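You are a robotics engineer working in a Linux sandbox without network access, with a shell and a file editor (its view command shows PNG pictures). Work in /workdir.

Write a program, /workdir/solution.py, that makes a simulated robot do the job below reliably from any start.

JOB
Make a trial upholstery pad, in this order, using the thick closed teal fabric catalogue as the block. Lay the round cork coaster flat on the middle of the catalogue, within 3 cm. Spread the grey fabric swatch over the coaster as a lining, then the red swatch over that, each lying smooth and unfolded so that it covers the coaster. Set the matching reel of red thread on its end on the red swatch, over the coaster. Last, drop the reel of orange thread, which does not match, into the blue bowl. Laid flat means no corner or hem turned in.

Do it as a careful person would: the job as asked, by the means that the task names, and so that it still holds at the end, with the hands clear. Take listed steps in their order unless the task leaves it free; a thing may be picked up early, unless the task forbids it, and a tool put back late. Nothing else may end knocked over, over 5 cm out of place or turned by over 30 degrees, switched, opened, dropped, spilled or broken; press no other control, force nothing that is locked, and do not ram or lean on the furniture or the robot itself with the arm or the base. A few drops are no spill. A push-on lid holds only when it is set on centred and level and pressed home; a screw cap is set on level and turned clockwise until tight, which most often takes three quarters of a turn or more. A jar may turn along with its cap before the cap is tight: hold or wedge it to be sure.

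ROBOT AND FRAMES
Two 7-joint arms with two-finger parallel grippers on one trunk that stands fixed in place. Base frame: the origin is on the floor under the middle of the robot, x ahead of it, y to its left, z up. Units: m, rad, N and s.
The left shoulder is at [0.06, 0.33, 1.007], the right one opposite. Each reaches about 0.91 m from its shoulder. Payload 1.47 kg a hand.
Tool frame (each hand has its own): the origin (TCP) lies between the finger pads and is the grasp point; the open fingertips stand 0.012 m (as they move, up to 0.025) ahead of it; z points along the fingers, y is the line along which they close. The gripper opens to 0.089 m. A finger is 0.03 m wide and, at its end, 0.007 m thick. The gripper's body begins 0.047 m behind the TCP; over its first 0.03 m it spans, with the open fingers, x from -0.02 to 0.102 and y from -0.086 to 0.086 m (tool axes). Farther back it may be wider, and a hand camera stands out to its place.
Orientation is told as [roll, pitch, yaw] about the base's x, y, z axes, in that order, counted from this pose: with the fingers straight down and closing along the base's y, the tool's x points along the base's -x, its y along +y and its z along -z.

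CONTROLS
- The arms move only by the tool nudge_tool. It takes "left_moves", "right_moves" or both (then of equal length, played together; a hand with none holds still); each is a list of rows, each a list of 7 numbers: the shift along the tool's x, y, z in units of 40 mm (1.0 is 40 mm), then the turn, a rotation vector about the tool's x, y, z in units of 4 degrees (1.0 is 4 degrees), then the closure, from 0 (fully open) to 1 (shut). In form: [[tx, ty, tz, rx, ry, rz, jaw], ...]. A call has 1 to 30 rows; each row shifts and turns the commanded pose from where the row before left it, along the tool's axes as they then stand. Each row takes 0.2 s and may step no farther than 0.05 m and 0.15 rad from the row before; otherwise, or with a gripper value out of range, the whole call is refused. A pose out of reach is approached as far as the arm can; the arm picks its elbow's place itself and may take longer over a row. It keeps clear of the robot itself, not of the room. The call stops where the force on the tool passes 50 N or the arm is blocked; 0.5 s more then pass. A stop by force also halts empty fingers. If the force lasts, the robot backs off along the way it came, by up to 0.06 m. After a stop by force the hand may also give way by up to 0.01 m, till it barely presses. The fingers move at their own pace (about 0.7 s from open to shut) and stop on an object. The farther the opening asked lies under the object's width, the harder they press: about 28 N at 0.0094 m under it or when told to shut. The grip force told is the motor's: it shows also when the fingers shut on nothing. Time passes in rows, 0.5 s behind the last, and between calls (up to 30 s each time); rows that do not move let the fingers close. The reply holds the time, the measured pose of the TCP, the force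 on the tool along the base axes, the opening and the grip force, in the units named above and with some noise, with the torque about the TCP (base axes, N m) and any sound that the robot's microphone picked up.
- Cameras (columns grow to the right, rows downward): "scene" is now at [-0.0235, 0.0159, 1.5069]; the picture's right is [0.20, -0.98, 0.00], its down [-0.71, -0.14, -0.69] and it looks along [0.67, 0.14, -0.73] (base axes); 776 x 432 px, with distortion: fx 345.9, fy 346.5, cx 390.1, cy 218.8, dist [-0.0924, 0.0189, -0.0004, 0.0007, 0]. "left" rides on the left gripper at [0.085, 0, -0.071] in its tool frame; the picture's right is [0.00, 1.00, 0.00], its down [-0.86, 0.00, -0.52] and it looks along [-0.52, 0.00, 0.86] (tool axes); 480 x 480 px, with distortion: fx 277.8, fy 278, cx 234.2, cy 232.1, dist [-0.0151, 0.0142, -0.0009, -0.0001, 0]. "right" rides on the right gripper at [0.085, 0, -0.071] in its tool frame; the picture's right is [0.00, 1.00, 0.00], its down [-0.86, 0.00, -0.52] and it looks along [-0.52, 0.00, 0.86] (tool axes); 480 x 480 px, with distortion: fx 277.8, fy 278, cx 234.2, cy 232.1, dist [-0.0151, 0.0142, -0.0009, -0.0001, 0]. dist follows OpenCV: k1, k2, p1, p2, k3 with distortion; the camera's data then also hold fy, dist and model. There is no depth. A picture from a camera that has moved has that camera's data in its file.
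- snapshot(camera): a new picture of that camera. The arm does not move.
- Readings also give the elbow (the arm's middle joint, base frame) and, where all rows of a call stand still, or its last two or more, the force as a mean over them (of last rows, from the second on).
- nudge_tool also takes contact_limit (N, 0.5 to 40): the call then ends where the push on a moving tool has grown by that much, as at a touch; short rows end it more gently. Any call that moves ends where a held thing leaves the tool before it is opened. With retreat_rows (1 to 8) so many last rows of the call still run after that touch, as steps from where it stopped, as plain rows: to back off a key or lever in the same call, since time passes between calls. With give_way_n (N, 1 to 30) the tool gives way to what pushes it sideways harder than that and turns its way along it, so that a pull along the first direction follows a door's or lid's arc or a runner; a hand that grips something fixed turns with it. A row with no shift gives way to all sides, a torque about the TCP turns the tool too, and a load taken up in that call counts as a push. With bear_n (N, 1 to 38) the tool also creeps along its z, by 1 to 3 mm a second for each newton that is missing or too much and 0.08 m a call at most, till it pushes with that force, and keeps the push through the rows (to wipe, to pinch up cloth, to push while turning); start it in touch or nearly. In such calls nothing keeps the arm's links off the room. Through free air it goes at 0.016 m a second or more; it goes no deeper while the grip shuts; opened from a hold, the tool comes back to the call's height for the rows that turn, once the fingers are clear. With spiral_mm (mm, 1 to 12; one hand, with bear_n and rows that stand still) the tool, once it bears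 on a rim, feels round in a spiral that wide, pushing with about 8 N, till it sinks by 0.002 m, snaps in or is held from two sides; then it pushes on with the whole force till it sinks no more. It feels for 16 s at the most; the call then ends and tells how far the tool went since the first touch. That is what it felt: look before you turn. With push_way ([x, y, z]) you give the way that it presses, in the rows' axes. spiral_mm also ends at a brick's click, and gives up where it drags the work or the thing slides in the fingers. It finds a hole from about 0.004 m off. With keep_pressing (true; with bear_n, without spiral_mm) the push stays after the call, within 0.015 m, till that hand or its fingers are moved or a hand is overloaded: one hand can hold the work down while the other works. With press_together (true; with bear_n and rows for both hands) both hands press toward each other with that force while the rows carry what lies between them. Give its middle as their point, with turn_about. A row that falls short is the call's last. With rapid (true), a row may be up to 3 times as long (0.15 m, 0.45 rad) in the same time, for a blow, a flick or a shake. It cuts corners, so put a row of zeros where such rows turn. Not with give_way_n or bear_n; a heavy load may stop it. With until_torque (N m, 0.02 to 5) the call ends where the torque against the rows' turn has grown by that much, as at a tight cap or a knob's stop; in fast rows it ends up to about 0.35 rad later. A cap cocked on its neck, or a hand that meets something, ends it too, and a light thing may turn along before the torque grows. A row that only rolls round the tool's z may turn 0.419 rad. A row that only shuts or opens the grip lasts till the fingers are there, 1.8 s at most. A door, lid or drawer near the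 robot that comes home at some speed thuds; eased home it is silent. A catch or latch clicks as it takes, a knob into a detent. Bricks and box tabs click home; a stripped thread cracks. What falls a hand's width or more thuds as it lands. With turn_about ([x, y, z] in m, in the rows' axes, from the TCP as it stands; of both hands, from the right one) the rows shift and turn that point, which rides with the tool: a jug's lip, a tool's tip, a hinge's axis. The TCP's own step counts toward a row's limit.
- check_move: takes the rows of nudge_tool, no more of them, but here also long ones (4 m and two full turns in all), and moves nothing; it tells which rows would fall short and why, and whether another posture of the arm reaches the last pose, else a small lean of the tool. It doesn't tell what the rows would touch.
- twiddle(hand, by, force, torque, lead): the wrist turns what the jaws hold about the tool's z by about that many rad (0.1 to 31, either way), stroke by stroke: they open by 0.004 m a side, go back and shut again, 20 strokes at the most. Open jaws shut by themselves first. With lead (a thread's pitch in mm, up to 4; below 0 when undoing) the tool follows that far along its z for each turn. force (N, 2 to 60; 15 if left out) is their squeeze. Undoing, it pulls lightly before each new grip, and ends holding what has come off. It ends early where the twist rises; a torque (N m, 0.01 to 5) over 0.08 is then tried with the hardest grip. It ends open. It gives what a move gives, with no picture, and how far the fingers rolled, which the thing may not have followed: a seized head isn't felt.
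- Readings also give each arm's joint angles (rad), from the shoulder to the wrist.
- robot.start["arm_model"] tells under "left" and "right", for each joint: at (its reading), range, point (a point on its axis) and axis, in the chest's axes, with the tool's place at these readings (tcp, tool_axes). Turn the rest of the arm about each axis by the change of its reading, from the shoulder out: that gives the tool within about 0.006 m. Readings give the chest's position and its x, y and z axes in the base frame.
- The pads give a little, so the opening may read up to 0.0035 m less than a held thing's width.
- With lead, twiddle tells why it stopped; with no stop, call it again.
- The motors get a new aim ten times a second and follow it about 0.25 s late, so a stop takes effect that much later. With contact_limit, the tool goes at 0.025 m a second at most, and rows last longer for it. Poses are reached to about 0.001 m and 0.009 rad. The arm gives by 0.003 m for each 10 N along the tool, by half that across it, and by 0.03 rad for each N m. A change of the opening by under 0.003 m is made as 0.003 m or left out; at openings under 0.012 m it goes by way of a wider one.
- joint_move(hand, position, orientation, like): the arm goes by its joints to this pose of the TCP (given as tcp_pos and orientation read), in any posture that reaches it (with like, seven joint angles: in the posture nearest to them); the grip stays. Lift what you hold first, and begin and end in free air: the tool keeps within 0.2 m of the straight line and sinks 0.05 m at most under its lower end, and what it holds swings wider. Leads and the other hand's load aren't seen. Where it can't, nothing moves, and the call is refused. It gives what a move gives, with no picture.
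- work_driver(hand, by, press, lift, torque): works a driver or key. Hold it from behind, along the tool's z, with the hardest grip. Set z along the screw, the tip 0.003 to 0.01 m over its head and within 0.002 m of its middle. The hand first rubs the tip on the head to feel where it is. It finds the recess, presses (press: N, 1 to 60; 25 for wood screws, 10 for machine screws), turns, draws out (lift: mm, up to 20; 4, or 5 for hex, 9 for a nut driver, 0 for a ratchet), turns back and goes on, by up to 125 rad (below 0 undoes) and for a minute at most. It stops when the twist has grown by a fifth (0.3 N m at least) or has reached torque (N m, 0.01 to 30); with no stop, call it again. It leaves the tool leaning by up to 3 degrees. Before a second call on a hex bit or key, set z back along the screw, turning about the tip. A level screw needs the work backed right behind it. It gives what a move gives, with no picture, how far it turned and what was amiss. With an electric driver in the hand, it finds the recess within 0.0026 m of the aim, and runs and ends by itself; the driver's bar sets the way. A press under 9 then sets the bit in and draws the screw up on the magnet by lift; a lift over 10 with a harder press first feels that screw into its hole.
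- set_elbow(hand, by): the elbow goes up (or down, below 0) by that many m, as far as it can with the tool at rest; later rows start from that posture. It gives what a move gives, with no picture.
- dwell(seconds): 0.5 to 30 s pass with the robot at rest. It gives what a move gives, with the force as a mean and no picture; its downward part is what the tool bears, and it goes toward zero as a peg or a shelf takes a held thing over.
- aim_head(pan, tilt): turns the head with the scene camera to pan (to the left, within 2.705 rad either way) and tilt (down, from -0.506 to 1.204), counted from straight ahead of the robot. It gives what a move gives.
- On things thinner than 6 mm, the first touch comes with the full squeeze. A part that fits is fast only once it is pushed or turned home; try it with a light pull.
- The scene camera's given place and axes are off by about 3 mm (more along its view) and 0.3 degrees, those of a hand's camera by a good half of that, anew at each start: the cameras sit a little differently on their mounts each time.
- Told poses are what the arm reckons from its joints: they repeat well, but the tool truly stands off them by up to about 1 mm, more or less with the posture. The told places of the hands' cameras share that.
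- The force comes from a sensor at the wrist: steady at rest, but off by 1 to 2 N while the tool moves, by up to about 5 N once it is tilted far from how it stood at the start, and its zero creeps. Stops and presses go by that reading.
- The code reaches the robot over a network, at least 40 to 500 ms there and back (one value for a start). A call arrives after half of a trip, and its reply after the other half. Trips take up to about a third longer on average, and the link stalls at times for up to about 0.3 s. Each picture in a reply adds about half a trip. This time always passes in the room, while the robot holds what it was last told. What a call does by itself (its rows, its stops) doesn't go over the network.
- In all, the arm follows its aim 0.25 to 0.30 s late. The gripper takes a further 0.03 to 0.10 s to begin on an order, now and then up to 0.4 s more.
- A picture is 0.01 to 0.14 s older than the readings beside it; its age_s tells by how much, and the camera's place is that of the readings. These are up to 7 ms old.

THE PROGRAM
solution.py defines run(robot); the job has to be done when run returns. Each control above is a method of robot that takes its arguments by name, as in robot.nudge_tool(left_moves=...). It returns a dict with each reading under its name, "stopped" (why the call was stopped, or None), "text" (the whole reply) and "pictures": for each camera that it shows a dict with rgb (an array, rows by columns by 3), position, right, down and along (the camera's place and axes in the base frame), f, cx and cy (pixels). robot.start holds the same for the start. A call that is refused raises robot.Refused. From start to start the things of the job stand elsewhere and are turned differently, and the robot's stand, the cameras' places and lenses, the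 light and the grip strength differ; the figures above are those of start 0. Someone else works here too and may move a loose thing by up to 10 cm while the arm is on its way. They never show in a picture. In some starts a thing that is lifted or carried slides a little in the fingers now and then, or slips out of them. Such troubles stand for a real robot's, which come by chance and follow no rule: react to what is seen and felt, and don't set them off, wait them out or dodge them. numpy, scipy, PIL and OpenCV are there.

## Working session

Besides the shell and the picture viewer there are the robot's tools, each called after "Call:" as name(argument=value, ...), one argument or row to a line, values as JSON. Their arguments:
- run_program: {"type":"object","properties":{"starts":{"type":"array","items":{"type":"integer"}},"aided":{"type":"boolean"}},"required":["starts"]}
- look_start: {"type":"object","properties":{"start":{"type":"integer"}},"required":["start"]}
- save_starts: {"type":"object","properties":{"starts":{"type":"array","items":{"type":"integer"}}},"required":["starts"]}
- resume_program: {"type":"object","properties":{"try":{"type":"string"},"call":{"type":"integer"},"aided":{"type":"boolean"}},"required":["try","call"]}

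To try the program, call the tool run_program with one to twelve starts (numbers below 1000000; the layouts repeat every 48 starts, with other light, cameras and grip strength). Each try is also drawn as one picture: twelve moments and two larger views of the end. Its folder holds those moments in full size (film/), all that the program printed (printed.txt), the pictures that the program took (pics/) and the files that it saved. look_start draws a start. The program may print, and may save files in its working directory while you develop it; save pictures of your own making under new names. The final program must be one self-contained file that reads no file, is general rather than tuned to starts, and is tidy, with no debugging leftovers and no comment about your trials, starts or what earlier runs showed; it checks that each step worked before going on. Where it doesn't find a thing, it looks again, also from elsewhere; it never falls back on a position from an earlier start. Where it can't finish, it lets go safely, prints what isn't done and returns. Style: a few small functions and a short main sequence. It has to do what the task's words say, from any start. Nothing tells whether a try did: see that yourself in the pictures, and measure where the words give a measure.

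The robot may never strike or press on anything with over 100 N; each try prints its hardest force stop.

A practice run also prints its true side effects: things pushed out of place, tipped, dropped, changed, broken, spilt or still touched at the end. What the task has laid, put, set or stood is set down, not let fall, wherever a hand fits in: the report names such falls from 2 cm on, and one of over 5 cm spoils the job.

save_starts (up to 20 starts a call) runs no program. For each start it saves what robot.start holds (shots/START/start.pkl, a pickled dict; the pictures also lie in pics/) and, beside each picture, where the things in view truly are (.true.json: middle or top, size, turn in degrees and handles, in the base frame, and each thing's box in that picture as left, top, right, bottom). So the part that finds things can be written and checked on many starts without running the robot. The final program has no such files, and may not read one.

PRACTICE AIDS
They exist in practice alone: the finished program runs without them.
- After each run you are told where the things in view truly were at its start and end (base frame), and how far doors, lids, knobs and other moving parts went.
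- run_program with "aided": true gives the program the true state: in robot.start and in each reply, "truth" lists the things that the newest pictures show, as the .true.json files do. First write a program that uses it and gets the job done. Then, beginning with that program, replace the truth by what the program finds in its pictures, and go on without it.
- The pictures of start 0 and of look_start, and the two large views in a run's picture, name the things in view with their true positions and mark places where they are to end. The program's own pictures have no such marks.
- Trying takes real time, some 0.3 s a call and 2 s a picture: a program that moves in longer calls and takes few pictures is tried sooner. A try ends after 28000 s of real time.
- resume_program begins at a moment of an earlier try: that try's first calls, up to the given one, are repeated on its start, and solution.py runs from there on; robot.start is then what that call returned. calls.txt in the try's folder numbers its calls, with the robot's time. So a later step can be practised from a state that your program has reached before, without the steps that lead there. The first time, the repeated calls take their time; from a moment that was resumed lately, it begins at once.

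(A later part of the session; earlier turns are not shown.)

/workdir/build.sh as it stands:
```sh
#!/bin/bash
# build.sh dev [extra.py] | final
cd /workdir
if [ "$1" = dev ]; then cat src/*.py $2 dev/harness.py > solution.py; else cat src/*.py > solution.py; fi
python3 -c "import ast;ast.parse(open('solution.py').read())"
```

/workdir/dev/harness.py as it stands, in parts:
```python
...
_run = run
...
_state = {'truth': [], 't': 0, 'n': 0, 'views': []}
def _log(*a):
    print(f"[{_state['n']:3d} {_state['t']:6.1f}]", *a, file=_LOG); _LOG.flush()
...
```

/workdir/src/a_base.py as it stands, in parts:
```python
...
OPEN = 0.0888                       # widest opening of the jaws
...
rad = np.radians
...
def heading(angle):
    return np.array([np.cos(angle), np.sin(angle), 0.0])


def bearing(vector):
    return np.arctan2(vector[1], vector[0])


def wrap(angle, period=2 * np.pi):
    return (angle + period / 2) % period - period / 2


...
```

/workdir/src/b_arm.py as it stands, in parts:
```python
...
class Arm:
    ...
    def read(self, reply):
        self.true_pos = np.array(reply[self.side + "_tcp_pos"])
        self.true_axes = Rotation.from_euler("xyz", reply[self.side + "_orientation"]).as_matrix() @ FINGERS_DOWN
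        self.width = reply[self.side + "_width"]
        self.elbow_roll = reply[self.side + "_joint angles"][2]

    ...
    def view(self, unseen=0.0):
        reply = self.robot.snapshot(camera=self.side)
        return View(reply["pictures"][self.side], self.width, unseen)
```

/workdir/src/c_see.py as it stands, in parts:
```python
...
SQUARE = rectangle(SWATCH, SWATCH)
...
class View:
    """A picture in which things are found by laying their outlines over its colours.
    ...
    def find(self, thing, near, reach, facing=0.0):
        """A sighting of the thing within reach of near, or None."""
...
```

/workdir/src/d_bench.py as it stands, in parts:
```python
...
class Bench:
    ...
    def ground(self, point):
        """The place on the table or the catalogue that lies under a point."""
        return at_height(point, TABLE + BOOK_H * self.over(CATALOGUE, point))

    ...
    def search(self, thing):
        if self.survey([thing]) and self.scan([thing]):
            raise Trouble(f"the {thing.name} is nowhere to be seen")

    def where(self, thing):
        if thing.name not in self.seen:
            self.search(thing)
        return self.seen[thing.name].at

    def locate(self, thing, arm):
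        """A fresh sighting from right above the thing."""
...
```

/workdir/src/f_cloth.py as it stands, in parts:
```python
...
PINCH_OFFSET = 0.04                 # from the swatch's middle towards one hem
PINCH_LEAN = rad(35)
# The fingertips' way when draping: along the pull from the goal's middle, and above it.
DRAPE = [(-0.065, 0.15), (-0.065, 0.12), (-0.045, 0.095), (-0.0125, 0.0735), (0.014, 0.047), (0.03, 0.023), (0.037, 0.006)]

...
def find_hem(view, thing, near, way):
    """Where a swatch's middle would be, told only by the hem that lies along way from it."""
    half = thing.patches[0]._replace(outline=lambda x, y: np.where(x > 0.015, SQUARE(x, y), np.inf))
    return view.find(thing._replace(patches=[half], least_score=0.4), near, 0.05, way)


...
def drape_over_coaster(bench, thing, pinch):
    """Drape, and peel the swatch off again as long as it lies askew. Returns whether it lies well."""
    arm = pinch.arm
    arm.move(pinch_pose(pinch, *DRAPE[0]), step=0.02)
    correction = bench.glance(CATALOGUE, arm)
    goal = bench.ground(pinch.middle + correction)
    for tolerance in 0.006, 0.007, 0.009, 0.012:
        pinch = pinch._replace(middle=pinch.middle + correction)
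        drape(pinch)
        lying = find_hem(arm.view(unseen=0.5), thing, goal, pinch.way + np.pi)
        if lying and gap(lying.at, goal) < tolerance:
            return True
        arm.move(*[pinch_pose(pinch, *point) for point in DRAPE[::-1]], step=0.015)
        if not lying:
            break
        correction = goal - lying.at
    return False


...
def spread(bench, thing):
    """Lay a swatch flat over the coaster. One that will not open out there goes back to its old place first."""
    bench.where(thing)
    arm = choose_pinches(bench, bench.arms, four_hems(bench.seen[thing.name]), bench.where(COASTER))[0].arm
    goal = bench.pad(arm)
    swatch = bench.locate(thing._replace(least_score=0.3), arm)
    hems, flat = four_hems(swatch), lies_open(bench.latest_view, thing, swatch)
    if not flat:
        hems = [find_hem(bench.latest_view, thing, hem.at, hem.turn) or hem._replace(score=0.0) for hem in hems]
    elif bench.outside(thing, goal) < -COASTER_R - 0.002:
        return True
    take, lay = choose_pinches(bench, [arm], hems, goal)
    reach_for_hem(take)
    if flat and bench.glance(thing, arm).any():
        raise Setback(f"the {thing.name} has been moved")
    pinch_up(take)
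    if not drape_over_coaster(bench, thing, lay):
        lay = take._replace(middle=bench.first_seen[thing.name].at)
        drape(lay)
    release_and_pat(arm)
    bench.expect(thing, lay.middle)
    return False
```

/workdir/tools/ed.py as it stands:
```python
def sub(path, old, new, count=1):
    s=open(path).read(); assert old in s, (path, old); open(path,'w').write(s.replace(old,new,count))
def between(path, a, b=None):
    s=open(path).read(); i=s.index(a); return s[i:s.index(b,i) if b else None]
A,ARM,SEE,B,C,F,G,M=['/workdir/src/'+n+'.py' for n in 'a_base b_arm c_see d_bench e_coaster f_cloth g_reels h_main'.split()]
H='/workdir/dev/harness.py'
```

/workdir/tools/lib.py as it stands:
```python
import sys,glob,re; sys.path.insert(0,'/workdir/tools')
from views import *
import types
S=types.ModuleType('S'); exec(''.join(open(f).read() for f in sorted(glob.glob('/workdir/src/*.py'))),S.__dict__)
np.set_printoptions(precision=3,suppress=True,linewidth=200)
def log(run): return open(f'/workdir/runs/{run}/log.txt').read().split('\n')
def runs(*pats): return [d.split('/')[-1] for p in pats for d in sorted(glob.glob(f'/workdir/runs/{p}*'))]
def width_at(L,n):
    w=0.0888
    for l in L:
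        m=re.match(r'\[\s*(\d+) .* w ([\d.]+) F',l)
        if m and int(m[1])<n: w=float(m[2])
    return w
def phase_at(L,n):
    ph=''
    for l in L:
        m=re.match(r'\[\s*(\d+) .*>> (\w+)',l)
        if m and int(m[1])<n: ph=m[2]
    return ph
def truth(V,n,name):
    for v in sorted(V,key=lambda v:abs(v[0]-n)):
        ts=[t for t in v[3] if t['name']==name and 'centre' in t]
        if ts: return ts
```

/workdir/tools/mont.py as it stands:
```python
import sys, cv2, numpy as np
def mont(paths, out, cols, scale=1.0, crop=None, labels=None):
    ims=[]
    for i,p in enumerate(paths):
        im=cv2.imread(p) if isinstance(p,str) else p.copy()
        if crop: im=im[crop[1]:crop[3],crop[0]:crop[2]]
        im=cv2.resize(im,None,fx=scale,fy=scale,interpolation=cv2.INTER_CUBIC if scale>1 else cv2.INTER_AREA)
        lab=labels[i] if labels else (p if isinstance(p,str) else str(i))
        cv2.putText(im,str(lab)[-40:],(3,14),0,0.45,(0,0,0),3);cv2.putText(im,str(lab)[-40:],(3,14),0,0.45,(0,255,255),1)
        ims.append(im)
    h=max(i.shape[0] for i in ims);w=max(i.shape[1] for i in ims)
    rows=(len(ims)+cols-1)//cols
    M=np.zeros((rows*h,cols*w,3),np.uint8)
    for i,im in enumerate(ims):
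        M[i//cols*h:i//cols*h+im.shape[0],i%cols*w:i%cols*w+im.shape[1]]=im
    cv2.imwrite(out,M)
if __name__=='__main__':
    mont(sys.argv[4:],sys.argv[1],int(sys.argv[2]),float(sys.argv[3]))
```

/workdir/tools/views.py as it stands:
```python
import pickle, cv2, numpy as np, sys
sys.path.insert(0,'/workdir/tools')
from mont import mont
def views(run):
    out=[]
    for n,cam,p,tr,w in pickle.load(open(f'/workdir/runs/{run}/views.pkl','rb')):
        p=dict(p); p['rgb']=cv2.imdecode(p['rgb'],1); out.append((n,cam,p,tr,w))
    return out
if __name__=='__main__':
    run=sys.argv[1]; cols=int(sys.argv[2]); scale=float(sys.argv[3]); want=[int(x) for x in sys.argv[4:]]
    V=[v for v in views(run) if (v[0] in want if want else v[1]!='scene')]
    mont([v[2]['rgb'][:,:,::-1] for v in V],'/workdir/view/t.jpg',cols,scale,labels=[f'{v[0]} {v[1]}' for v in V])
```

```bash
cd /workdir && cut -c1-200 runs/024_start31/log.txt | grep -v "SEE catalogue" | head -70; python3 tools/views.py 024_start31 4 0.7
```

```text
[  1  377.0]   nudge l [0.348 0.083 1.08 ] w 0.0888 F [-0.1 -0.2  0.1] q [ 1.6 -0.6 -0.6  2.2 -0.4  1.3  0.4] el 1.27  
[  2  378.1]   nudge r [ 0.109 -0.707  1.08 ] w 0.0888 F [0.3 0.  0. ] q [-1.4 -0.5 -0.   2.2 -0.   1.2  0. ] el 1.29  
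[  3  382.1]   joint l [0.265 0.651 1.08 ] w 0.0888 F [-0.1 -0.6  0.2] q [-1.  -0.5 -0.   2.2 -0.   1.2  0. ] el 1.29  
[  4  383.2]   joint r [ 0.109 -0.707  1.08 ] w 0.0888 F [0.3 0.1 0. ] q [-1.4 -0.5 -0.   2.2 -0.   1.2  0. ] el 1.29  
[  6  384.6] SEE red reel 0.10 NO [ 0.526 -0.103  0.75 ] -13 err [12. -5.] centre=[0.514, -0.098, 0.764] tilt=90
[  6  384.6] SEE red reel 0.53 ok [ 0.518 -0.099  0.75 ] -14 err [ 4. -1.] centre=[0.514, -0.098, 0.764] tilt=90
[  6  384.6] SEE red reel 0.53 ok [ 0.518 -0.099  0.75 ] -14 err [ 4. -1.] centre=[0.514, -0.098, 0.764] tilt=90
[  6  384.6] SEE orange reel 0.79 ok [ 0.592 -0.29   0.75 ] -13 err [1. 2.] centre=[0.591, -0.292, 0.771] tilt=0
[  6  384.6] SEE orange reel 0.79 ok [ 0.592 -0.29   0.75 ] -13 err [1. 2.] centre=[0.591, -0.292, 0.771] tilt=0
[  6  384.6] SEE bowl 0.83 ok [ 0.523 -0.466  0.75 ] -13 err [-4.  7.] centre=[0.527, -0.473, 0.793] tilt=0
[  6  384.6] SEE bowl 0.83 ok [ 0.523 -0.466  0.75 ] -13 err [-4.  7.] centre=[0.527, -0.473, 0.793] tilt=0
[  6  384.6] >> persist red reel
[  7  391.1]   joint l [0.393 0.146 1.08 ] w 0.0888 F [-0.1 -0.3  0.2] q [ 0.5 -0.5  0.   2.2  0.   1.2  0. ] el 1.29  
[  8  392.8]   nudge l [0.483 0.097 0.999] w 0.0888 F [-0.2 -0.6  0.9] q [ 0.5 -0.2  0.   2.4  0.   0.6 -0. ] el 1.3  
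[  9  392.8] SEE red reel 0.23 NO [0.569 0.021 0.786] 0 err [ 55. 119.] centre=[0.514, -0.098, 0.764] tilt=90
[  9  392.8] >> take_reel 
[ 10  396.8]   nudge l [ 0.512 -0.075  0.877] w 0.0485 F [-0.5 -0.4  0.1] q [ 0.7  0.3  0.   2.1  1.2  0.4 -1.7] el 1.27  
[ 11  396.8] SEE red reel 0.05 NO [ 0.518 -0.109  0.75 ] 0 err [  4. -11.] centre=[0.514, -0.098, 0.764] tilt=90
[ 11  396.8] SEE red reel 0.56 ok [ 0.514 -0.097  0.75 ] -37 err [0. 1.] centre=[0.514, -0.098, 0.764] tilt=90
[ 11  396.8] SEE red reel 0.56 ok [ 0.514 -0.097  0.75 ] -37 err [0. 1.] centre=[0.514, -0.098, 0.764] tilt=90
[ 11  396.8] SEE red reel 0.05 NO [ 0.518 -0.109  0.75 ] 0 err [  4. -11.] centre=[0.514, -0.098, 0.764] tilt=90
[ 11  396.8] >> take_toppled_reel 
[ 12  401.4]   nudge l [ 0.509 -0.103  0.891] w 0.0485 F [-0.1 -0.4  0.2] q [ 0.9  0.6 -0.2  1.4  0.1  1.1 -1.5] el 1.22  
[ 12  401.4] >> grasp 
[ 13  402.7]   nudge l [ 0.51  -0.103  0.823] w 0.0568 F [ 0.2 -0.4  0.4] q [ 0.9  0.7 -0.2  1.5  0.1  1.  -1.5] el 1.2  
[ 14  405.5]   nudge l [ 0.51  -0.104  0.782] w 0.0568 F [-0.3 -0.3  0.4] q [ 0.9  0.7 -0.2  1.5  0.1  0.9 -1.5] el 1.19 {'contact_limit': 3} 
[ 15  406.8]   nudge l [ 0.51  -0.104  0.782] w 0.0469 F [-0.1 -0.4  0.2] q [ 0.9  0.7 -0.2  1.5  0.1  0.9 -1.5] el 1.19  
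[ 16  408.7]   nudge l [ 0.509 -0.104  0.782] w 0.0432 F [-0.2 -0.4  0.2] q [ 0.9  0.7 -0.2  1.5  0.1  0.9 -1.5] el 1.19  
[ 16  408.7] >> carry_reel 
[ 17  413.4]   nudge l [0.58  0.032 0.836] w 0.0432 F [-0.1 -0.4  0.1] q [ 0.8  0.6 -0.4  1.6  0.3  1.  -1. ] el 1.22  
[ 19  415.3]   nudge l [0.58  0.032 0.836] w 0.0432 F [-0.1 -0.4 -0.1] q [ 0.8  0.6 -0.4  1.6  0.3  1.  -1. ] el 1.22  
[ 20  417.8]   nudge l [0.58  0.032 0.818] w 0.0432 F [-0.5 -0.3  1.3] q [ 0.8  0.6 -0.4  1.6  0.3  0.9 -1. ] el 1.21 {'contact_limit': 2.0} 
[ 21  419.6]   nudge l [0.58  0.032 0.818] w 0.066 F [-0.1 -0.2  0.1] q [ 0.8  0.6 -0.4  1.6  0.3  0.9 -1. ] el 1.21  
[ 22  421.9]   nudge l [0.58  0.033 0.938] w 0.0888 F [-0.1 -0.5  0.1] q [ 0.8  0.5 -0.4  1.5  0.2  1.2 -0.9] el 1.24  
[ 23  424.6]   nudge l [0.481 0.095 0.998] w 0.0888 F [-0.2 -0.6  0.1] q [ 0.9 -0.3 -0.4  2.4 -0.2  0.6  0.1] el 1.3  
[ 24  424.6] SEE red reel 0.16 NO [0.568 0.021 0.786] 0 err [-10. -18.] centre=[0.578, 0.039, 0.8] tilt=90
[ 24  424.6] >> take_reel 
[ 25  427.5]   nudge l [0.553 0.046 0.913] w 0.0479 F [ 0.  -0.7  0.4] q [ 0.7  0.1 -0.3  2.3 -1.1  0.1  1.3] el 1.29  
[ 26  427.5] SEE red reel 0.10 NO [0.581 0.008 0.786] 0 err [  3. -31.] centre=[0.578, 0.039, 0.8] tilt=90
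[ 26  427.5] SEE red reel 0.75 ok [0.578 0.04  0.786] 13 err [0. 1.] centre=[0.578, 0.039, 0.8] tilt=90
[ 26  427.5] SEE red reel 0.75 ok [0.578 0.04  0.786] 13 err [0. 1.] centre=[0.578, 0.039, 0.8] tilt=90
[ 26  427.5] SEE red reel 0.11 NO [0.575 0.019 0.786] 0 err [ -3. -20.] centre=[0.578, 0.039, 0.8] tilt=90
[ 26  427.5] >> take_toppled_reel 
[ 27  431.1]   nudge l [0.566 0.037 0.928] w 0.0479 F [-0.3 -1.6  0.3] q [ 0.9  0.2 -0.2  2.1 -1.4  0.7  2.1] el 1.28  
[ 27  431.1] >> grasp 
[ 28  433.0]   nudge l [0.566 0.038 0.858] w 0.0419 F [-0.2 -1.2  0.1] q [ 0.9  0.4 -0.3  2.1 -1.6  0.6  2.3] el 1.26  
[ 29  435.8]   nudge l [0.566 0.037 0.818] w 0.0419 F [-0.3 -1.3  0.3] q [ 0.9  0.5 -0.3  2.1 -1.6  0.6  2.4] el 1.24 {'contact_limit': 3} 
[ 30  437.1]   nudge l [0.566 0.037 0.819] w 0.032 F [-0.3 -1.3  0. ] q [ 0.9  0.5 -0.3  2.1 -1.6  0.6  2.4] el 1.24  
[ 31  438.4]   nudge l [0.566 0.037 0.819] w 0.0251 F [-0.4 -1.5  0.3] q [ 0.9  0.5 -0.3  2.1 -1.6  0.6  2.4] el 1.24  
[ 31  438.4] >> carry_reel 
[ 32  445.4]   nudge l [0.568 0.029 0.838] w 0.0251 F [ 0.   0.  -0.2] q [ 0.1  0.7  0.7  1.5 -0.6  1.2 -0.5] el 1.2  
[ 33  448.9]   nudge l [0.569 0.024 0.839] w 0.0251 F [-0.1 -0.7  0. ] q [ 0.3  0.7  0.6  1.5 -1.   1.4 -0.9] el 1.19  
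[ 35  450.7]   nudge l [0.569 0.025 0.838] w 0.0251 F [ 0.  -0.6 -0.1] q [ 0.3  0.7  0.6  1.5 -1.   1.4 -0.9] el 1.19  
[ 36  453.3]   nudge l [0.569 0.025 0.82 ] w 0.0248 F [ 0.2 -1.   0.9] q [ 0.3  0.8  0.5  1.5 -1.   1.3 -0.8] el 1.19 {'contact_limit': 2.0} 
[ 37  455.0]   nudge l [0.569 0.025 0.82 ] w 0.0475 F [ 0.1 -0.8  0.1] q [ 0.3  0.8  0.5  1.5 -1.   1.3 -0.8] el 1.19  
[ 38  457.4]   nudge l [0.569 0.025 0.939] w 0.0888 F [ 0.3 -0.8  0.4] q [ 0.3  0.6  0.6  1.4 -0.9  1.5 -1. ] el 1.22  
[ 39  461.6]   nudge l [0.482 0.094 0.998] w 0.0888 F [-0.3 -0.3 -0.2] q [-0.  -0.3  0.5  2.4  0.2  0.6 -0.2] el 1.3  
[ 40  461.6] SEE red reel 0.72 ok [0.58  0.04  0.786] 0 err [-2.  0.] centre=[0.582, 0.04, 0.808] tilt=0
[ 40  461.6] >> persist orange reel
[ 41  464.6]   nudge l [0.393 0.145 1.08 ] w 0.0888 F [-0.1 -0.4 -0.1] q [-0.  -0.5  0.4  2.2  0.2  1.3 -0.2] el 1.28  
[ 42  467.6]   joint l [0.266 0.649 1.081] w 0.0888 F [ 0.1 -0.4  0. ] q [-1.  -0.5 -0.   2.2 -0.   1.2  0. ] el 1.29  
[ 43  470.1]   joint r [ 0.424 -0.436  1.08 ] w 0.0888 F [0.4 0.3 0.3] q [-0.3 -0.5 -0.   2.2 -0.   1.2 -0. ] el 1.29  
[ 44  471.4]   nudge r [ 0.447 -0.443  1.018] w 0.0888 F [0.4 0.  0.4] q [-0.3 -0.5 -0.   2.4 -0.   0.9  0. ] el 1.29  
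[ 45  471.4] SEE bowl 0.91 ok [ 0.528 -0.472  0.75 ] -13 err [1. 1.] centre=[0.527, -0.473, 0.793] tilt=0
[ 45  471.4] SEE bowl 0.91 ok [ 0.528 -0.472  0.75 ] -13 err [1. 1.] centre=[0.527, -0.473, 0.793] tilt=0
[ 45  471.4] >> take_reel 
[ 46  475.3]   nudge r [ 0.566 -0.289  0.877] w 0.0479 F [0.3 0.  0.1] q [-2.1 -0.1  2.1  2.6 -0.3 -0.3  0.4] el 1.29  
[ 47  475.3] SEE orange reel 0.95 ok [ 0.594 -0.292  0.75 ] 0 err [ 3. -0.] centre=[0.591, -0.292, 0.771] tilt=0
[ 47  475.3] >> grasp 
[ 48  477.2]   nudge r [ 0.594 -0.293  0.826] w 0.0479 F [0.4 0.4 0.4] q [-2.5 -0.4  2.5  2.5 -0.5 -0.4  0.6] el 1.26  
```

View /workdir/view/t.jpg

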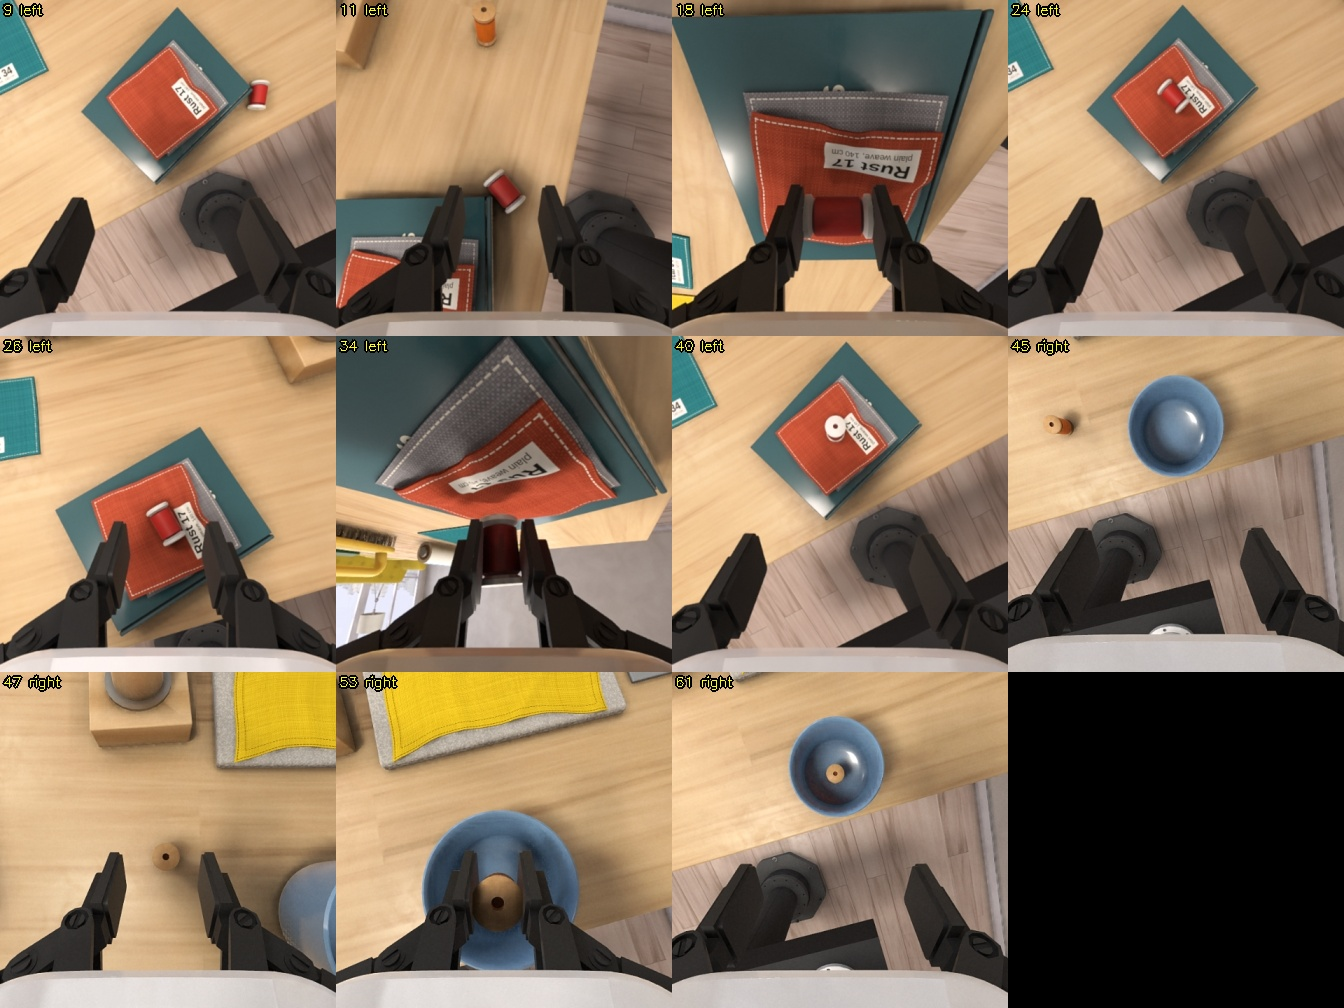

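```bash
cd /workdir && cat > tools/bias.py <<'E'
from lib import *
rows=[];first=[]
def see(l):
    m=re.search(r'SEE (.*?) ([\d.]+) (ok|NO) \[(.*?)\] (-?\d+)',l)
    return m and (m[1],float(m[2]),np.array(m[4].split(),float),np.radians(int(m[5])))
for run in runs(*sys.argv[1:]):
    L=log(run)
    for i,l in enumerate(L):
        if '<< drape_over_coaster True' in l:
            h=see(L[i-1])
            if not h: continue
            fs=[see(x) for x in L[i:i+40] if see(x) and see(x)[0]==h[0]]
            if not fs: continue
            f=fs[0]; way=h[3]+np.pi; d=(f[2]-h[2])*1000
            j=max(k for k in range(i) if '>> drape_over_coaster' in L[k]); hs=[see(x) for x in L[j:i] if see(x) and see(x)[0]==h[0]]
            d0=(hs[0][2]-h[2])*1000
            rows.append((d@S.heading(way),d@S.heading(way+np.pi/2),h[1],len(hs),d0@S.heading(way),d0@S.heading(way+np.pi/2)))
            print(run,h[0][:4],np.round(rows[-1],2), 'dturn',round(np.degrees(S.wrap(f[3]-h[3],np.pi/2))))
R=np.array(rows); print('median',np.median(R,0),'std',R.std(0))
E
python3 tools/bias.py 017 020 023
```

```text
020_start14 grey [-12.65  -4.46   0.64   2.     6.3    3.65] dturn -2
020_start14 red  [-5.58  1.71  0.63  2.    3.05 -9.36] dturn 8
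020_start20 grey [-6.   -0.1   0.68  1.    0.    0.  ] dturn 0
020_start20 red  [  0.21   2.99   0.62   2.     3.01 -14.24] dturn 6
020_start3 grey [-9.25  3.37  0.79  2.    0.07 -4.24] dturn 0
020_start3 red  [-4.74  1.88  0.65  2.    5.28 -1.05] dturn 5
020_start7 grey [-4.96 -1.17  0.64  2.    7.    0.24] dturn -4
020_start7 red  [-9.77  3.69  0.61  2.   10.83 -2.76] dturn 4
023_start1 grey [-6.    0.21  0.68  2.   10.31  8.65] dturn -2
023_start1 red  [-2.89  6.05  0.62  2.    6.91 -5.12] dturn 6
023_start31 grey [-9.7  -4.36  0.69  2.    8.95  8.77] dturn -3
023_start31 red  [-31.22   9.24   0.5    3.    34.47   0.88] dturn -41
023_start31 red  [-9.06 -0.05  0.71  2.    6.07  0.37] dturn 3
023_start4 grey [-5.28  3.48  0.69  1.    0.    0.  ] dturn 2
023_start4 red  [-7.86  4.82  0.62  2.    7.24 -3.55] dturn 4
023_start6 grey [-9.51 -3.09  0.66  2.    7.32  6.59] dturn -1
023_start6 red  [-0.83  3.91  0.61  2.    2.64 -7.62] dturn 9
023_start8 grey [ -5.67   1.95   0.89   2.     5.58 -11.44] dturn 1
023_start8 red  [-2.    4.    0.59  2.    3.   -9.  ] dturn 9
023_start9 grey [ -4.76   1.55   0.89   2.    -3.68 -14.57] dturn 1
023_start9 red  [-8.06  0.16  0.69  2.    3.82 -7.64] dturn 0
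median [-5.996  1.885  0.65   2.     5.58  -2.762] std [6.181 3.268 0.089 0.375 7.272 6.641]
```

```bash
cd /workdir && cat > tools/bias.py <<'E'
from lib import *
rows=[]
def see(l):
    m=re.search(r'\[\s*(\d+).*SEE (.*?) ([\d.]+) (ok|NO) \[(.*?)\] (-?\d+)',l)
    return m and (m[2],float(m[3]),np.array(m[5].split(),float),np.radians(int(m[6])),int(m[1]))
for run in runs(*sys.argv[1:]):
    L=log(run); V={v[0]:v for v in views(run)}
    for i,l in enumerate(L):
        if '<< drape_over_coaster True' in l:
            h=see(L[i-1])
            if not h or h[1]<0.55: continue
            fs=[see(x) for x in L[i:i+40] if see(x) and see(x)[0]==h[0]]
            if not fs: continue
            f=fs[0]; way=h[3]+np.pi; d=(f[2]-h[2])*1000
            az=S.bearing(np.array(V[h[4]][2]['right']))+np.pi/2; lean=S.heading(az); way=az+np.round(S.wrap(way-az)/(np.pi/2))*np.pi/2
            j=max(k for k in range(i) if '>> drape_over_coaster' in L[k]); hs=[see(x) for x in L[j:i] if see(x) and see(x)[0]==h[0]]
            co=np.array([t for v in V.values() if v[0]<=h[4] for t in v[3] if t['name']=='coaster'][-1].get('centre') or [t for v in V.values() if v[0]<=h[4] for t in v[3] if t['name']=='coaster'][-1]['top'])
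            d0=(hs[0][2]-co)*1000; e=(f[2]-co)*1000
            rows.append((d@S.heading(way),d@lean,d0@S.heading(way),d0@lean,e@S.heading(way),e@lean,len(hs)))
            print(run,h[0][:4],np.round(rows[-1]), h[1], 'dturn',round(np.degrees(S.wrap(f[3]-h[3],np.pi/2))))
R=np.array(rows); print('final-held, first held-coaster, final-coaster (pull, lean); drapes\nmedian',np.median(R,0),'\nstd',R.std(0))
E
python3 tools/bias.py 020 023
```

```text
020_start14 grey [-13.   4.   8.  -4. -11.   4.   2.] 0.64 dturn -2
020_start14 red  [ -6.   1.   4. -11.  -5.  -1.   2.] 0.63 dturn 8
020_start20 grey [-6. -0.  2. -1. -4. -1.  1.] 0.68 dturn 0
020_start20 red  [  0.   3.   2. -13.  -2.   4.   2.] 0.62 dturn 6
020_start3 grey [-10.  -2.   0.   5. -10.  -1.   2.] 0.79 dturn 0
020_start3 red  [-5.  2.  4. -3. -6.  0.  2.] 0.65 dturn 5
020_start7 grey [-5.  1.  8. -2. -4. -1.  2.] 0.64 dturn -4
020_start7 red  [-10.   3.  10.  -7. -11.  -2.   2.] 0.61 dturn 4
023_start1 grey [-6. -0.  9. -4. -7.  4.  2.] 0.68 dturn -2
023_start1 red  [-3.  6.  6. -7. -4.  4.  2.] 0.62 dturn 6
023_start31 grey [-10.   4.   7.  -5. -12.   8.   2.] 0.69 dturn -3
023_start31 red  [-9.  1.  7. -3. -8. -1.  2.] 0.71 dturn 3
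023_start4 grey [-5.  3.  3. -5. -2. -1.  1.] 0.69 dturn 2
023_start4 red  [-8.  4.  8. -7. -7. -0.  2.] 0.62 dturn 4
023_start6 grey [-10.   2.   8.  -5. -10.   3.   2.] 0.66 dturn -1
023_start6 red  [-1.  4.  4. -7.  0.  4.  2.] 0.61 dturn 9
023_start8 grey [-6.  1. 12. 10. -4.  2.  2.] 0.89 dturn 1
023_start8 red  [-2.  4.  5. -8. -1.  5.  2.] 0.59 dturn 9
023_start9 grey [-5.  1.  5. 19. -4.  6.  2.] 0.89 dturn 1
023_start9 red  [-8.  1.  7.  7. -5. -0.  2.] 0.69 dturn 0
final-held, first held-coaster, final-coaster (pull, lean); drapes
median [-5.983  2.091  6.16  -4.655 -5.024  1.339  2.   ] 
std [3.246 1.927 3.005 7.46  3.358 2.847 0.3  ]
```

```bash
cd /workdir && cat > tools/hem.py <<'E'
from lib import *
def see(l):
    m=re.search(r'\[\s*(\d+).*SEE (.*?) ([\d.]+) (ok|NO) \[(.*?)\] (-?\d+)',l)
    return m and (m[2],float(m[3]),np.array(m[5].split(),float),np.radians(int(m[6])),int(m[1]))
out=[]
for run in runs(*sys.argv[1:]):
    L=log(run); V={v[0]:v for v in views(run)}
    for i,l in enumerate(L):
        h=see(l)
        if h and 'swatch' in h[0] and any('>> drape ' in x for x in L[i-3:i]):
            az=S.bearing(np.array(V[h[4]][2]['right']))+np.pi/2; way=az+np.round(S.wrap(h[3]-az)/(np.pi/2))*np.pi/2
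            v=S.View(V[h[4]][2],0.0,0.5); th=(S.GREY if 'grey' in h[0] else S.RED)
            half=th.patches[0]._replace(outline=lambda x, y: np.where(x > 0.015, S.SQUARE(x, y), np.inf))
            f=v.find(th._replace(patches=[half],least_score=0,turns=30),h[2],0.05,way)
            out.append((round(float(f.score),2),h[1],round(np.degrees(f.turn-way)),run,h[4]))
for o in sorted(out)[:14]: print(o)
E
python3 tools/hem.py 020 023
```

```text
(0.3, 0.28, -19, '020_start20', 55)
(0.44, 0.51, -9, '023_start31', 112)
(0.45, 0.49, -13, '023_start31', 108)
(0.55, 0.5, 10, '023_start31', 116)
(0.59, 0.59, 4, '023_start8', 99)
(0.59, 0.59, 5, '023_start8', 95)
(0.61, 0.61, 1, '023_start6', 95)
(0.61, 0.61, 2, '020_start20', 105)
(0.61, 0.61, 2, '023_start6', 91)
(0.61, 0.61, 5, '020_start7', 91)
(0.61, 0.61, 6, '020_start7', 87)
(0.62, 0.62, -2, '023_start1', 88)
(0.62, 0.62, 3, '020_start20', 109)
(0.62, 0.62, 4, '023_start4', 89)
```

```bash
cd /workdir && cat > /tmp/e.py <<'E'
import sys; sys.path.insert(0,'/workdir/tools')
from ed import *
sub(F,'''PINCH_LEAN = rad(35)
''','''PINCH_LEAN = rad(35)
SPRING_BACK = 0.006                 # the opening pleat pushes the swatch back by this much
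''')
sub(F,'''    return view.find(thing._replace(patches=[half], least_score=0.4), near, 0.05, way)''','''    return view.find(thing._replace(patches=[half]), near, 0.05, way)''')
sub(F,'''    goal = bench.ground(pinch.middle + correction)
    for tolerance in 0.006, 0.007, 0.009, 0.012:''','''    goal = bench.ground(pinch.middle + correction) + SPRING_BACK * heading(pinch.way)
    for tolerance in 0.005, 0.006, 0.008, 0.011:''')
sub(F,'''find_hem(arm.view(unseen=0.5), thing, goal,''','''find_hem(arm.view(unseen=0.5), thing._replace(turns=30, least_score=0.5), goal,''')
sub(F,'''    swatch = bench.locate(thing._replace(least_score=0.3), arm)
''','''    swatch = bench.locate(thing._replace(least_score=0.3), arm)
''')
E
python3 /tmp/e.py && cat > dev/inject.py <<'E'

# dev only: let things slip at chosen moments, to practise the recoveries
def _experiment(robot):
    rng = np.random.default_rng(int(abs(robot.start['left_tcp_pos'][0]) * 1e4 + abs(robot.start['right_tcp_pos'][1]) * 1e6) + _SEED)
    left = {}
    for thing, phases in _SLIPS.items():
        for i in rng.choice(len(phases), _COUNT): left.setdefault((thing, phases[i]), []).append(1)
    nudge = robot.nudge_tool
    class R:
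        start = robot.start; Refused = robot.Refused
        def __getattr__(s, n): return getattr(robot, n)
        def nudge_tool(s, **kw):
            key = 'left_moves' if 'left_moves' in kw else 'right_moves'; rows = kw[key]
            ph = (_state.get('step'), _state.get('phase'))
            if left.get(ph) and len(kw) == 1 and len(rows) > 6 and all(r[6] > 0.999 for r in rows):
                left[ph].pop()
                k = int(rng.integers(2, min(len(rows) - 2, 27)))
                w = {'coaster': 0.03, 'grey swatch': 0.014, 'red swatch': 0.014}.get(ph[0], 0.036)
                rows = [list(r) for r in rows[:k + 3]]
                for r in rows[-3:]: r[6] = 1 - w / OPEN
                nudge(**{key: rows})
                r = dict(nudge(**{key: [[0] * 6 + [1 - w / OPEN]] + [[0] * 6 + [1.0]]}))
                r['stopped'] = r['text'] = 'the held thing left the tool'
                _log('!!!! injected slip', ph, k)
                return r
            return nudge(**kw)
    _run(R())
E
cat > tools/inj.sh <<'E'
#!/bin/bash
# inj.sh SEED COUNT things
cd /workdir
python3 - "$@" <<'P' > /tmp/inj.py
import sys
A={'c':('coaster',['scoop_coaster']),'g':('grey swatch',['pinch_up','drape_over_coaster','drape']),'r':('red swatch',['pinch_up','drape_over_coaster','drape']),'R':('red reel',['carry_reel']),'O':('orange reel',['carry_reel'])}
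print(f"\n_SEED, _COUNT, _SLIPS = {sys.argv[1]}, {sys.argv[2]}, {dict(A[k] for k in sys.argv[3])}")
print(open('/workdir/dev/inject.py').read())
P
./build.sh dev /tmp/inj.py
E
chmod +x tools/inj.sh; tools/inj.sh 1 1 cgrRO; grep -n "least_score" src/f_cloth.py
```

```text
84:        lying = find_hem(arm.view(unseen=0.5), thing._replace(turns=30, least_score=0.5), goal, pinch.way + np.pi)
114:    swatch = bench.locate(thing._replace(least_score=0.3), arm)
```

Call:
run_program(
  starts=[11,12,16,22],
  aided=true,
)

```text
start 11: the program ran to its end; ended at 570 s after 249 calls; force stops 0; side effects: none; picture: runs/025_start11/film.png
truly, at the start (base frame, m): coaster middle [0.66, 0.389, 0.753], turned 87.0 degrees; fabric catalogue middle [0.575, -0.053, 0.764], turned -176.0 degrees; fabric swatch middle [0.846, 0.039, 0.751], its own corners [[0.779, 0.103, 0.751], [0.783, -0.026, 0.751], [0.912, -0.024, 0.751], [0.908, 0.105, 0.751]], 100% lying open; coaster top [0.66, 0.389, 0.756], turned 87.0 degrees; fabric swatch middle [0.846, -0.121, 0.751], its own corners [[0.784, -0.053, 0.752], [0.778, -0.182, 0.751], [0.907, -0.189, 0.751], [0.913, -0.06, 0.751]], 100% lying open; thread spool middle [0.619, -0.298, 0.771], turned -30.0 degrees; thread spool middle [0.72, -0.382, 0.771], turned -88.0 degrees; slop bowl middle [0.58, -0.426, 0.793], turned 27.0 degrees; fabric catalogue cover middle [0.575, -0.056, 0.776], turned to -0.0 degrees (shut 0.0, open 178.0)
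truly, at the end (base frame, m): fabric catalogue middle [0.575, -0.053, 0.764], turned -176.0 degrees; fabric swatch middle [0.584, -0.065, 0.783], its own corners [[0.646, 0.002, 0.779], [0.519, -0.004, 0.779], [0.523, -0.133, 0.779], [0.652, -0.123, 0.779]], 100% lying open; coaster top [0.578, -0.063, 0.778], turned -28.0 degrees; fabric swatch middle [0.574, -0.063, 0.786], its own corners [[0.496, -0.016, 0.779], [0.53, -0.14, 0.779], [0.65, -0.111, 0.781], [0.62, 0.014, 0.779]], 100% lying open; thread spool middle [0.577, -0.064, 0.808], turned 143.0 degrees; thread spool middle [0.556, -0.429, 0.777], turned -51.0 degrees; slop bowl middle [0.58, -0.426, 0.793], turned 27.0 degrees
truly, parts that move: fabric catalogue cover turns from 0 (shut) to 178 (open) degrees: -0 at the start, -0 to -0 on the way, -0 at the end; sewing drawer slides from 0 (shut) to 320 (open) mm: 0 at the start, 0 to 0 on the way, 0 at the end; sticky lint roll turns from 0 (shut) to 360 (open) degrees: -0 at the start, -0 to -0 on the way, -0 at the end; dial turns from 0 (shut) to 355 (open) degrees: 0 at the start, 0 to 0 on the way, 0 at the end; linen drawer slides from 0 (shut) to 320 (open) mm: 0 at the start, 0 to 0 on the way, 0 at the end

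start 12: the program ran to its end; ended at 334 s after 187 calls; force stops 0; side effects: none; picture: runs/025_start12/film.png
truly, at the start (base frame, m): coaster middle [0.621, 0.377, 0.753], turned 51.0 degrees; fabric catalogue middle [0.599, -0.044, 0.764], turned 3.0 degrees; fabric swatch middle [0.846, 0.039, 0.751], its own corners [[0.779, 0.103, 0.751], [0.783, -0.026, 0.751], [0.912, -0.024, 0.751], [0.908, 0.105, 0.751]], 100% lying open; coaster top [0.621, 0.377, 0.756], turned 51.0 degrees; fabric swatch middle [0.846, -0.121, 0.751], its own corners [[0.784, -0.053, 0.752], [0.778, -0.182, 0.751], [0.907, -0.189, 0.751], [0.913, -0.06, 0.751]], 100% lying open; thread spool middle [0.754, -0.273, 0.771], turned 8.0 degrees; thread spool middle [0.546, -0.295, 0.771], turned -83.0 degrees; slop bowl middle [0.575, -0.595, 0.793], turned -74.0 degrees; fabric catalogue cover middle [0.599, -0.04, 0.776], turned to -0.0 degrees (shut 0.0, open 178.0)
truly, at the end (base frame, m): fabric catalogue middle [0.599, -0.044, 0.764], turned 3.0 degrees; fabric swatch middle [0.602, -0.048, 0.783], its own corners [[0.537, -0.112, 0.779], [0.541, 0.017, 0.779], [0.668, 0.015, 0.779], [0.661, -0.114, 0.779]], 100% lying open; coaster top [0.603, -0.046, 0.784], turned 78.0 degrees; fabric swatch middle [0.599, -0.042, 0.785], its own corners [[0.527, 0.016, 0.779], [0.544, -0.113, 0.781], [0.667, -0.1, 0.78], [0.655, 0.028, 0.779]], 100% lying open; thread spool middle [1.058, -0.071, 0.764], turned 7.0 degrees; thread spool middle [0.546, -0.295, 0.771], turned -83.0 degrees; slop bowl middle [0.575, -0.595, 0.793], turned -74.0 degrees
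truly, parts that move: fabric catalogue cover turns from 0 (shut) to 178 (open) degrees: -0 at the start, -0 to -0 on the way, -0 at the end; sewing drawer slides from 0 (shut) to 320 (open) mm: 0 at the start, 0 to 0 on the way, 0 at the end; sticky lint roll turns from 0 (shut) to 360 (open) degrees: -0 at the start, -0 to -0 on the way, -0 at the end; dial turns from 0 (shut) to 355 (open) degrees: 0 at the start, 0 to 0 on the way, 0 at the end
Stopped: the red reel is nowhere to be seen. Not done: stand the red reel on the pad; drop the orange reel into the bowl.

start 16: the program ran to its end; ended at 495 s after 261 calls; force stops 0; side effects: none; picture: runs/025_start16/film.png
truly, at the start (base frame, m): coaster middle [0.583, 0.29, 0.753], turned -127.0 degrees; fabric catalogue middle [0.519, -0.074, 0.764], turned -75.0 degrees; fabric swatch middle [0.796, 0.039, 0.751], its own corners [[0.729, 0.103, 0.751], [0.733, -0.026, 0.751], [0.862, -0.024, 0.751], [0.858, 0.105, 0.751]], 100% lying open; coaster top [0.583, 0.29, 0.756], turned -127.0 degrees; fabric swatch middle [0.796, -0.121, 0.751], its own corners [[0.734, -0.053, 0.752], [0.728, -0.182, 0.751], [0.857, -0.189, 0.751], [0.863, -0.06, 0.751]], 100% lying open; thread spool middle [0.599, -0.262, 0.771], turned -164.0 degrees; thread spool middle [0.482, -0.29, 0.771], turned -104.0 degrees; slop bowl middle [0.56, -0.465, 0.793], turned -39.0 degrees; fabric catalogue cover middle [0.522, -0.074, 0.776], turned to -0.0 degrees (shut 0.0, open 178.0)
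truly, at the end (base frame, m): fabric catalogue middle [0.519, -0.075, 0.764], turned -75.0 degrees; fabric swatch middle [0.528, -0.073, 0.783], its own corners [[0.571, 0.007, 0.779], [0.448, -0.031, 0.779], [0.487, -0.153, 0.779], [0.609, -0.11, 0.779]], 100% lying open; coaster top [0.522, -0.078, 0.784], turned -106.0 degrees; fabric swatch middle [0.523, -0.067, 0.786], its own corners [[0.468, -0.14, 0.78], [0.595, -0.119, 0.78], [0.573, 0.007, 0.781], [0.45, -0.016, 0.779]], 100% lying open; thread spool middle [0.599, -0.262, 0.771], turned -164.0 degrees; thread spool middle [0.482, -0.29, 0.771], turned -104.0 degrees; slop bowl middle [0.56, -0.465, 0.793], turned -39.0 degrees
truly, parts that move: fabric catalogue cover turns from 0 (shut) to 178 (open) degrees: -0 at the start, -0 to -0 on the way, -0 at the end; sewing drawer slides from 0 (shut) to 320 (open) mm: 0 at the start, 0 to 0 on the way, 0 at the end; sticky lint roll turns from 0 (shut) to 360 (open) degrees: -0 at the start, -0 to -0 on the way, -0 at the end; dial turns from 0 (shut) to 355 (open) degrees: 0 at the start, 0 to 0 on the way, 0 at the end
Stopped: the red reel does not come to its place. Not done: stand the red reel on the pad; drop the orange reel into the bowl.

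start 22: the program ran to its end; ended at 517 s after 273 calls; force stops 0; side effects: none; picture: runs/025_start22/film.png
truly, at the start (base frame, m): coaster middle [0.474, 0.394, 0.753], turned 37.0 degrees; fabric catalogue middle [0.501, 0.151, 0.764], turned 89.0 degrees; fabric swatch middle [0.746, 0.139, 0.751], its own corners [[0.679, 0.203, 0.751], [0.683, 0.074, 0.751], [0.812, 0.076, 0.751], [0.808, 0.205, 0.751]], 100% lying open; coaster top [0.474, 0.394, 0.756], turned 37.0 degrees; fabric swatch middle [0.746, -0.021, 0.751], its own corners [[0.684, 0.047, 0.752], [0.678, -0.082, 0.751], [0.807, -0.089, 0.751], [0.813, 0.04, 0.751]], 100% lying open; thread spool middle [0.643, -0.175, 0.771], turned -97.0 degrees; thread spool middle [0.447, -0.105, 0.771], turned 73.0 degrees; slop bowl middle [0.508, -0.493, 0.793], turned -26.0 degrees; fabric catalogue cover middle [0.497, 0.151, 0.776], turned to -0.0 degrees (shut 0.0, open 178.0)
truly, at the end (base frame, m): fabric catalogue middle [0.501, 0.151, 0.764], turned 89.0 degrees; fabric swatch middle [0.469, 0.183, 0.785], its own corners [[0.465, 0.217, 0.779], [0.391, 0.145, 0.768], [0.507, 0.107, 0.785], [0.545, 0.228, 0.779]], 92% lying open; coaster top [0.498, 0.153, 0.784], turned 77.0 degrees; fabric swatch middle [0.5, 0.149, 0.786], its own corners [[0.422, 0.193, 0.8], [0.458, 0.072, 0.779], [0.576, 0.102, 0.779], [0.544, 0.228, 0.781]], 100% lying open; thread spool middle [0.499, 0.153, 0.808], turned -107.0 degrees; thread spool middle [0.446, -0.106, 0.771], turned 73.0 degrees; slop bowl middle [0.508, -0.493, 0.793], turned -26.0 degrees
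truly, parts that move: fabric catalogue cover turns from 0 (shut) to 178 (open) degrees: -0 at the start, -0 to -0 on the way, -0 at the end; sewing drawer slides from 0 (shut) to 320 (open) mm: 0 at the start, 0 to 0 on the way, 0 at the end; sticky lint roll turns from 0 (shut) to 360 (open) degrees: -0 at the start, -0 to -0 on the way, -0 at the end; dial turns from 0 (shut) to 355 (open) degrees: 0 at the start, 0 to 0 on the way, 0 at the end
Stopped: the red reel does not come to its place. Not done: stand the red reel on the pad; drop the orange reel into the bowl.
```

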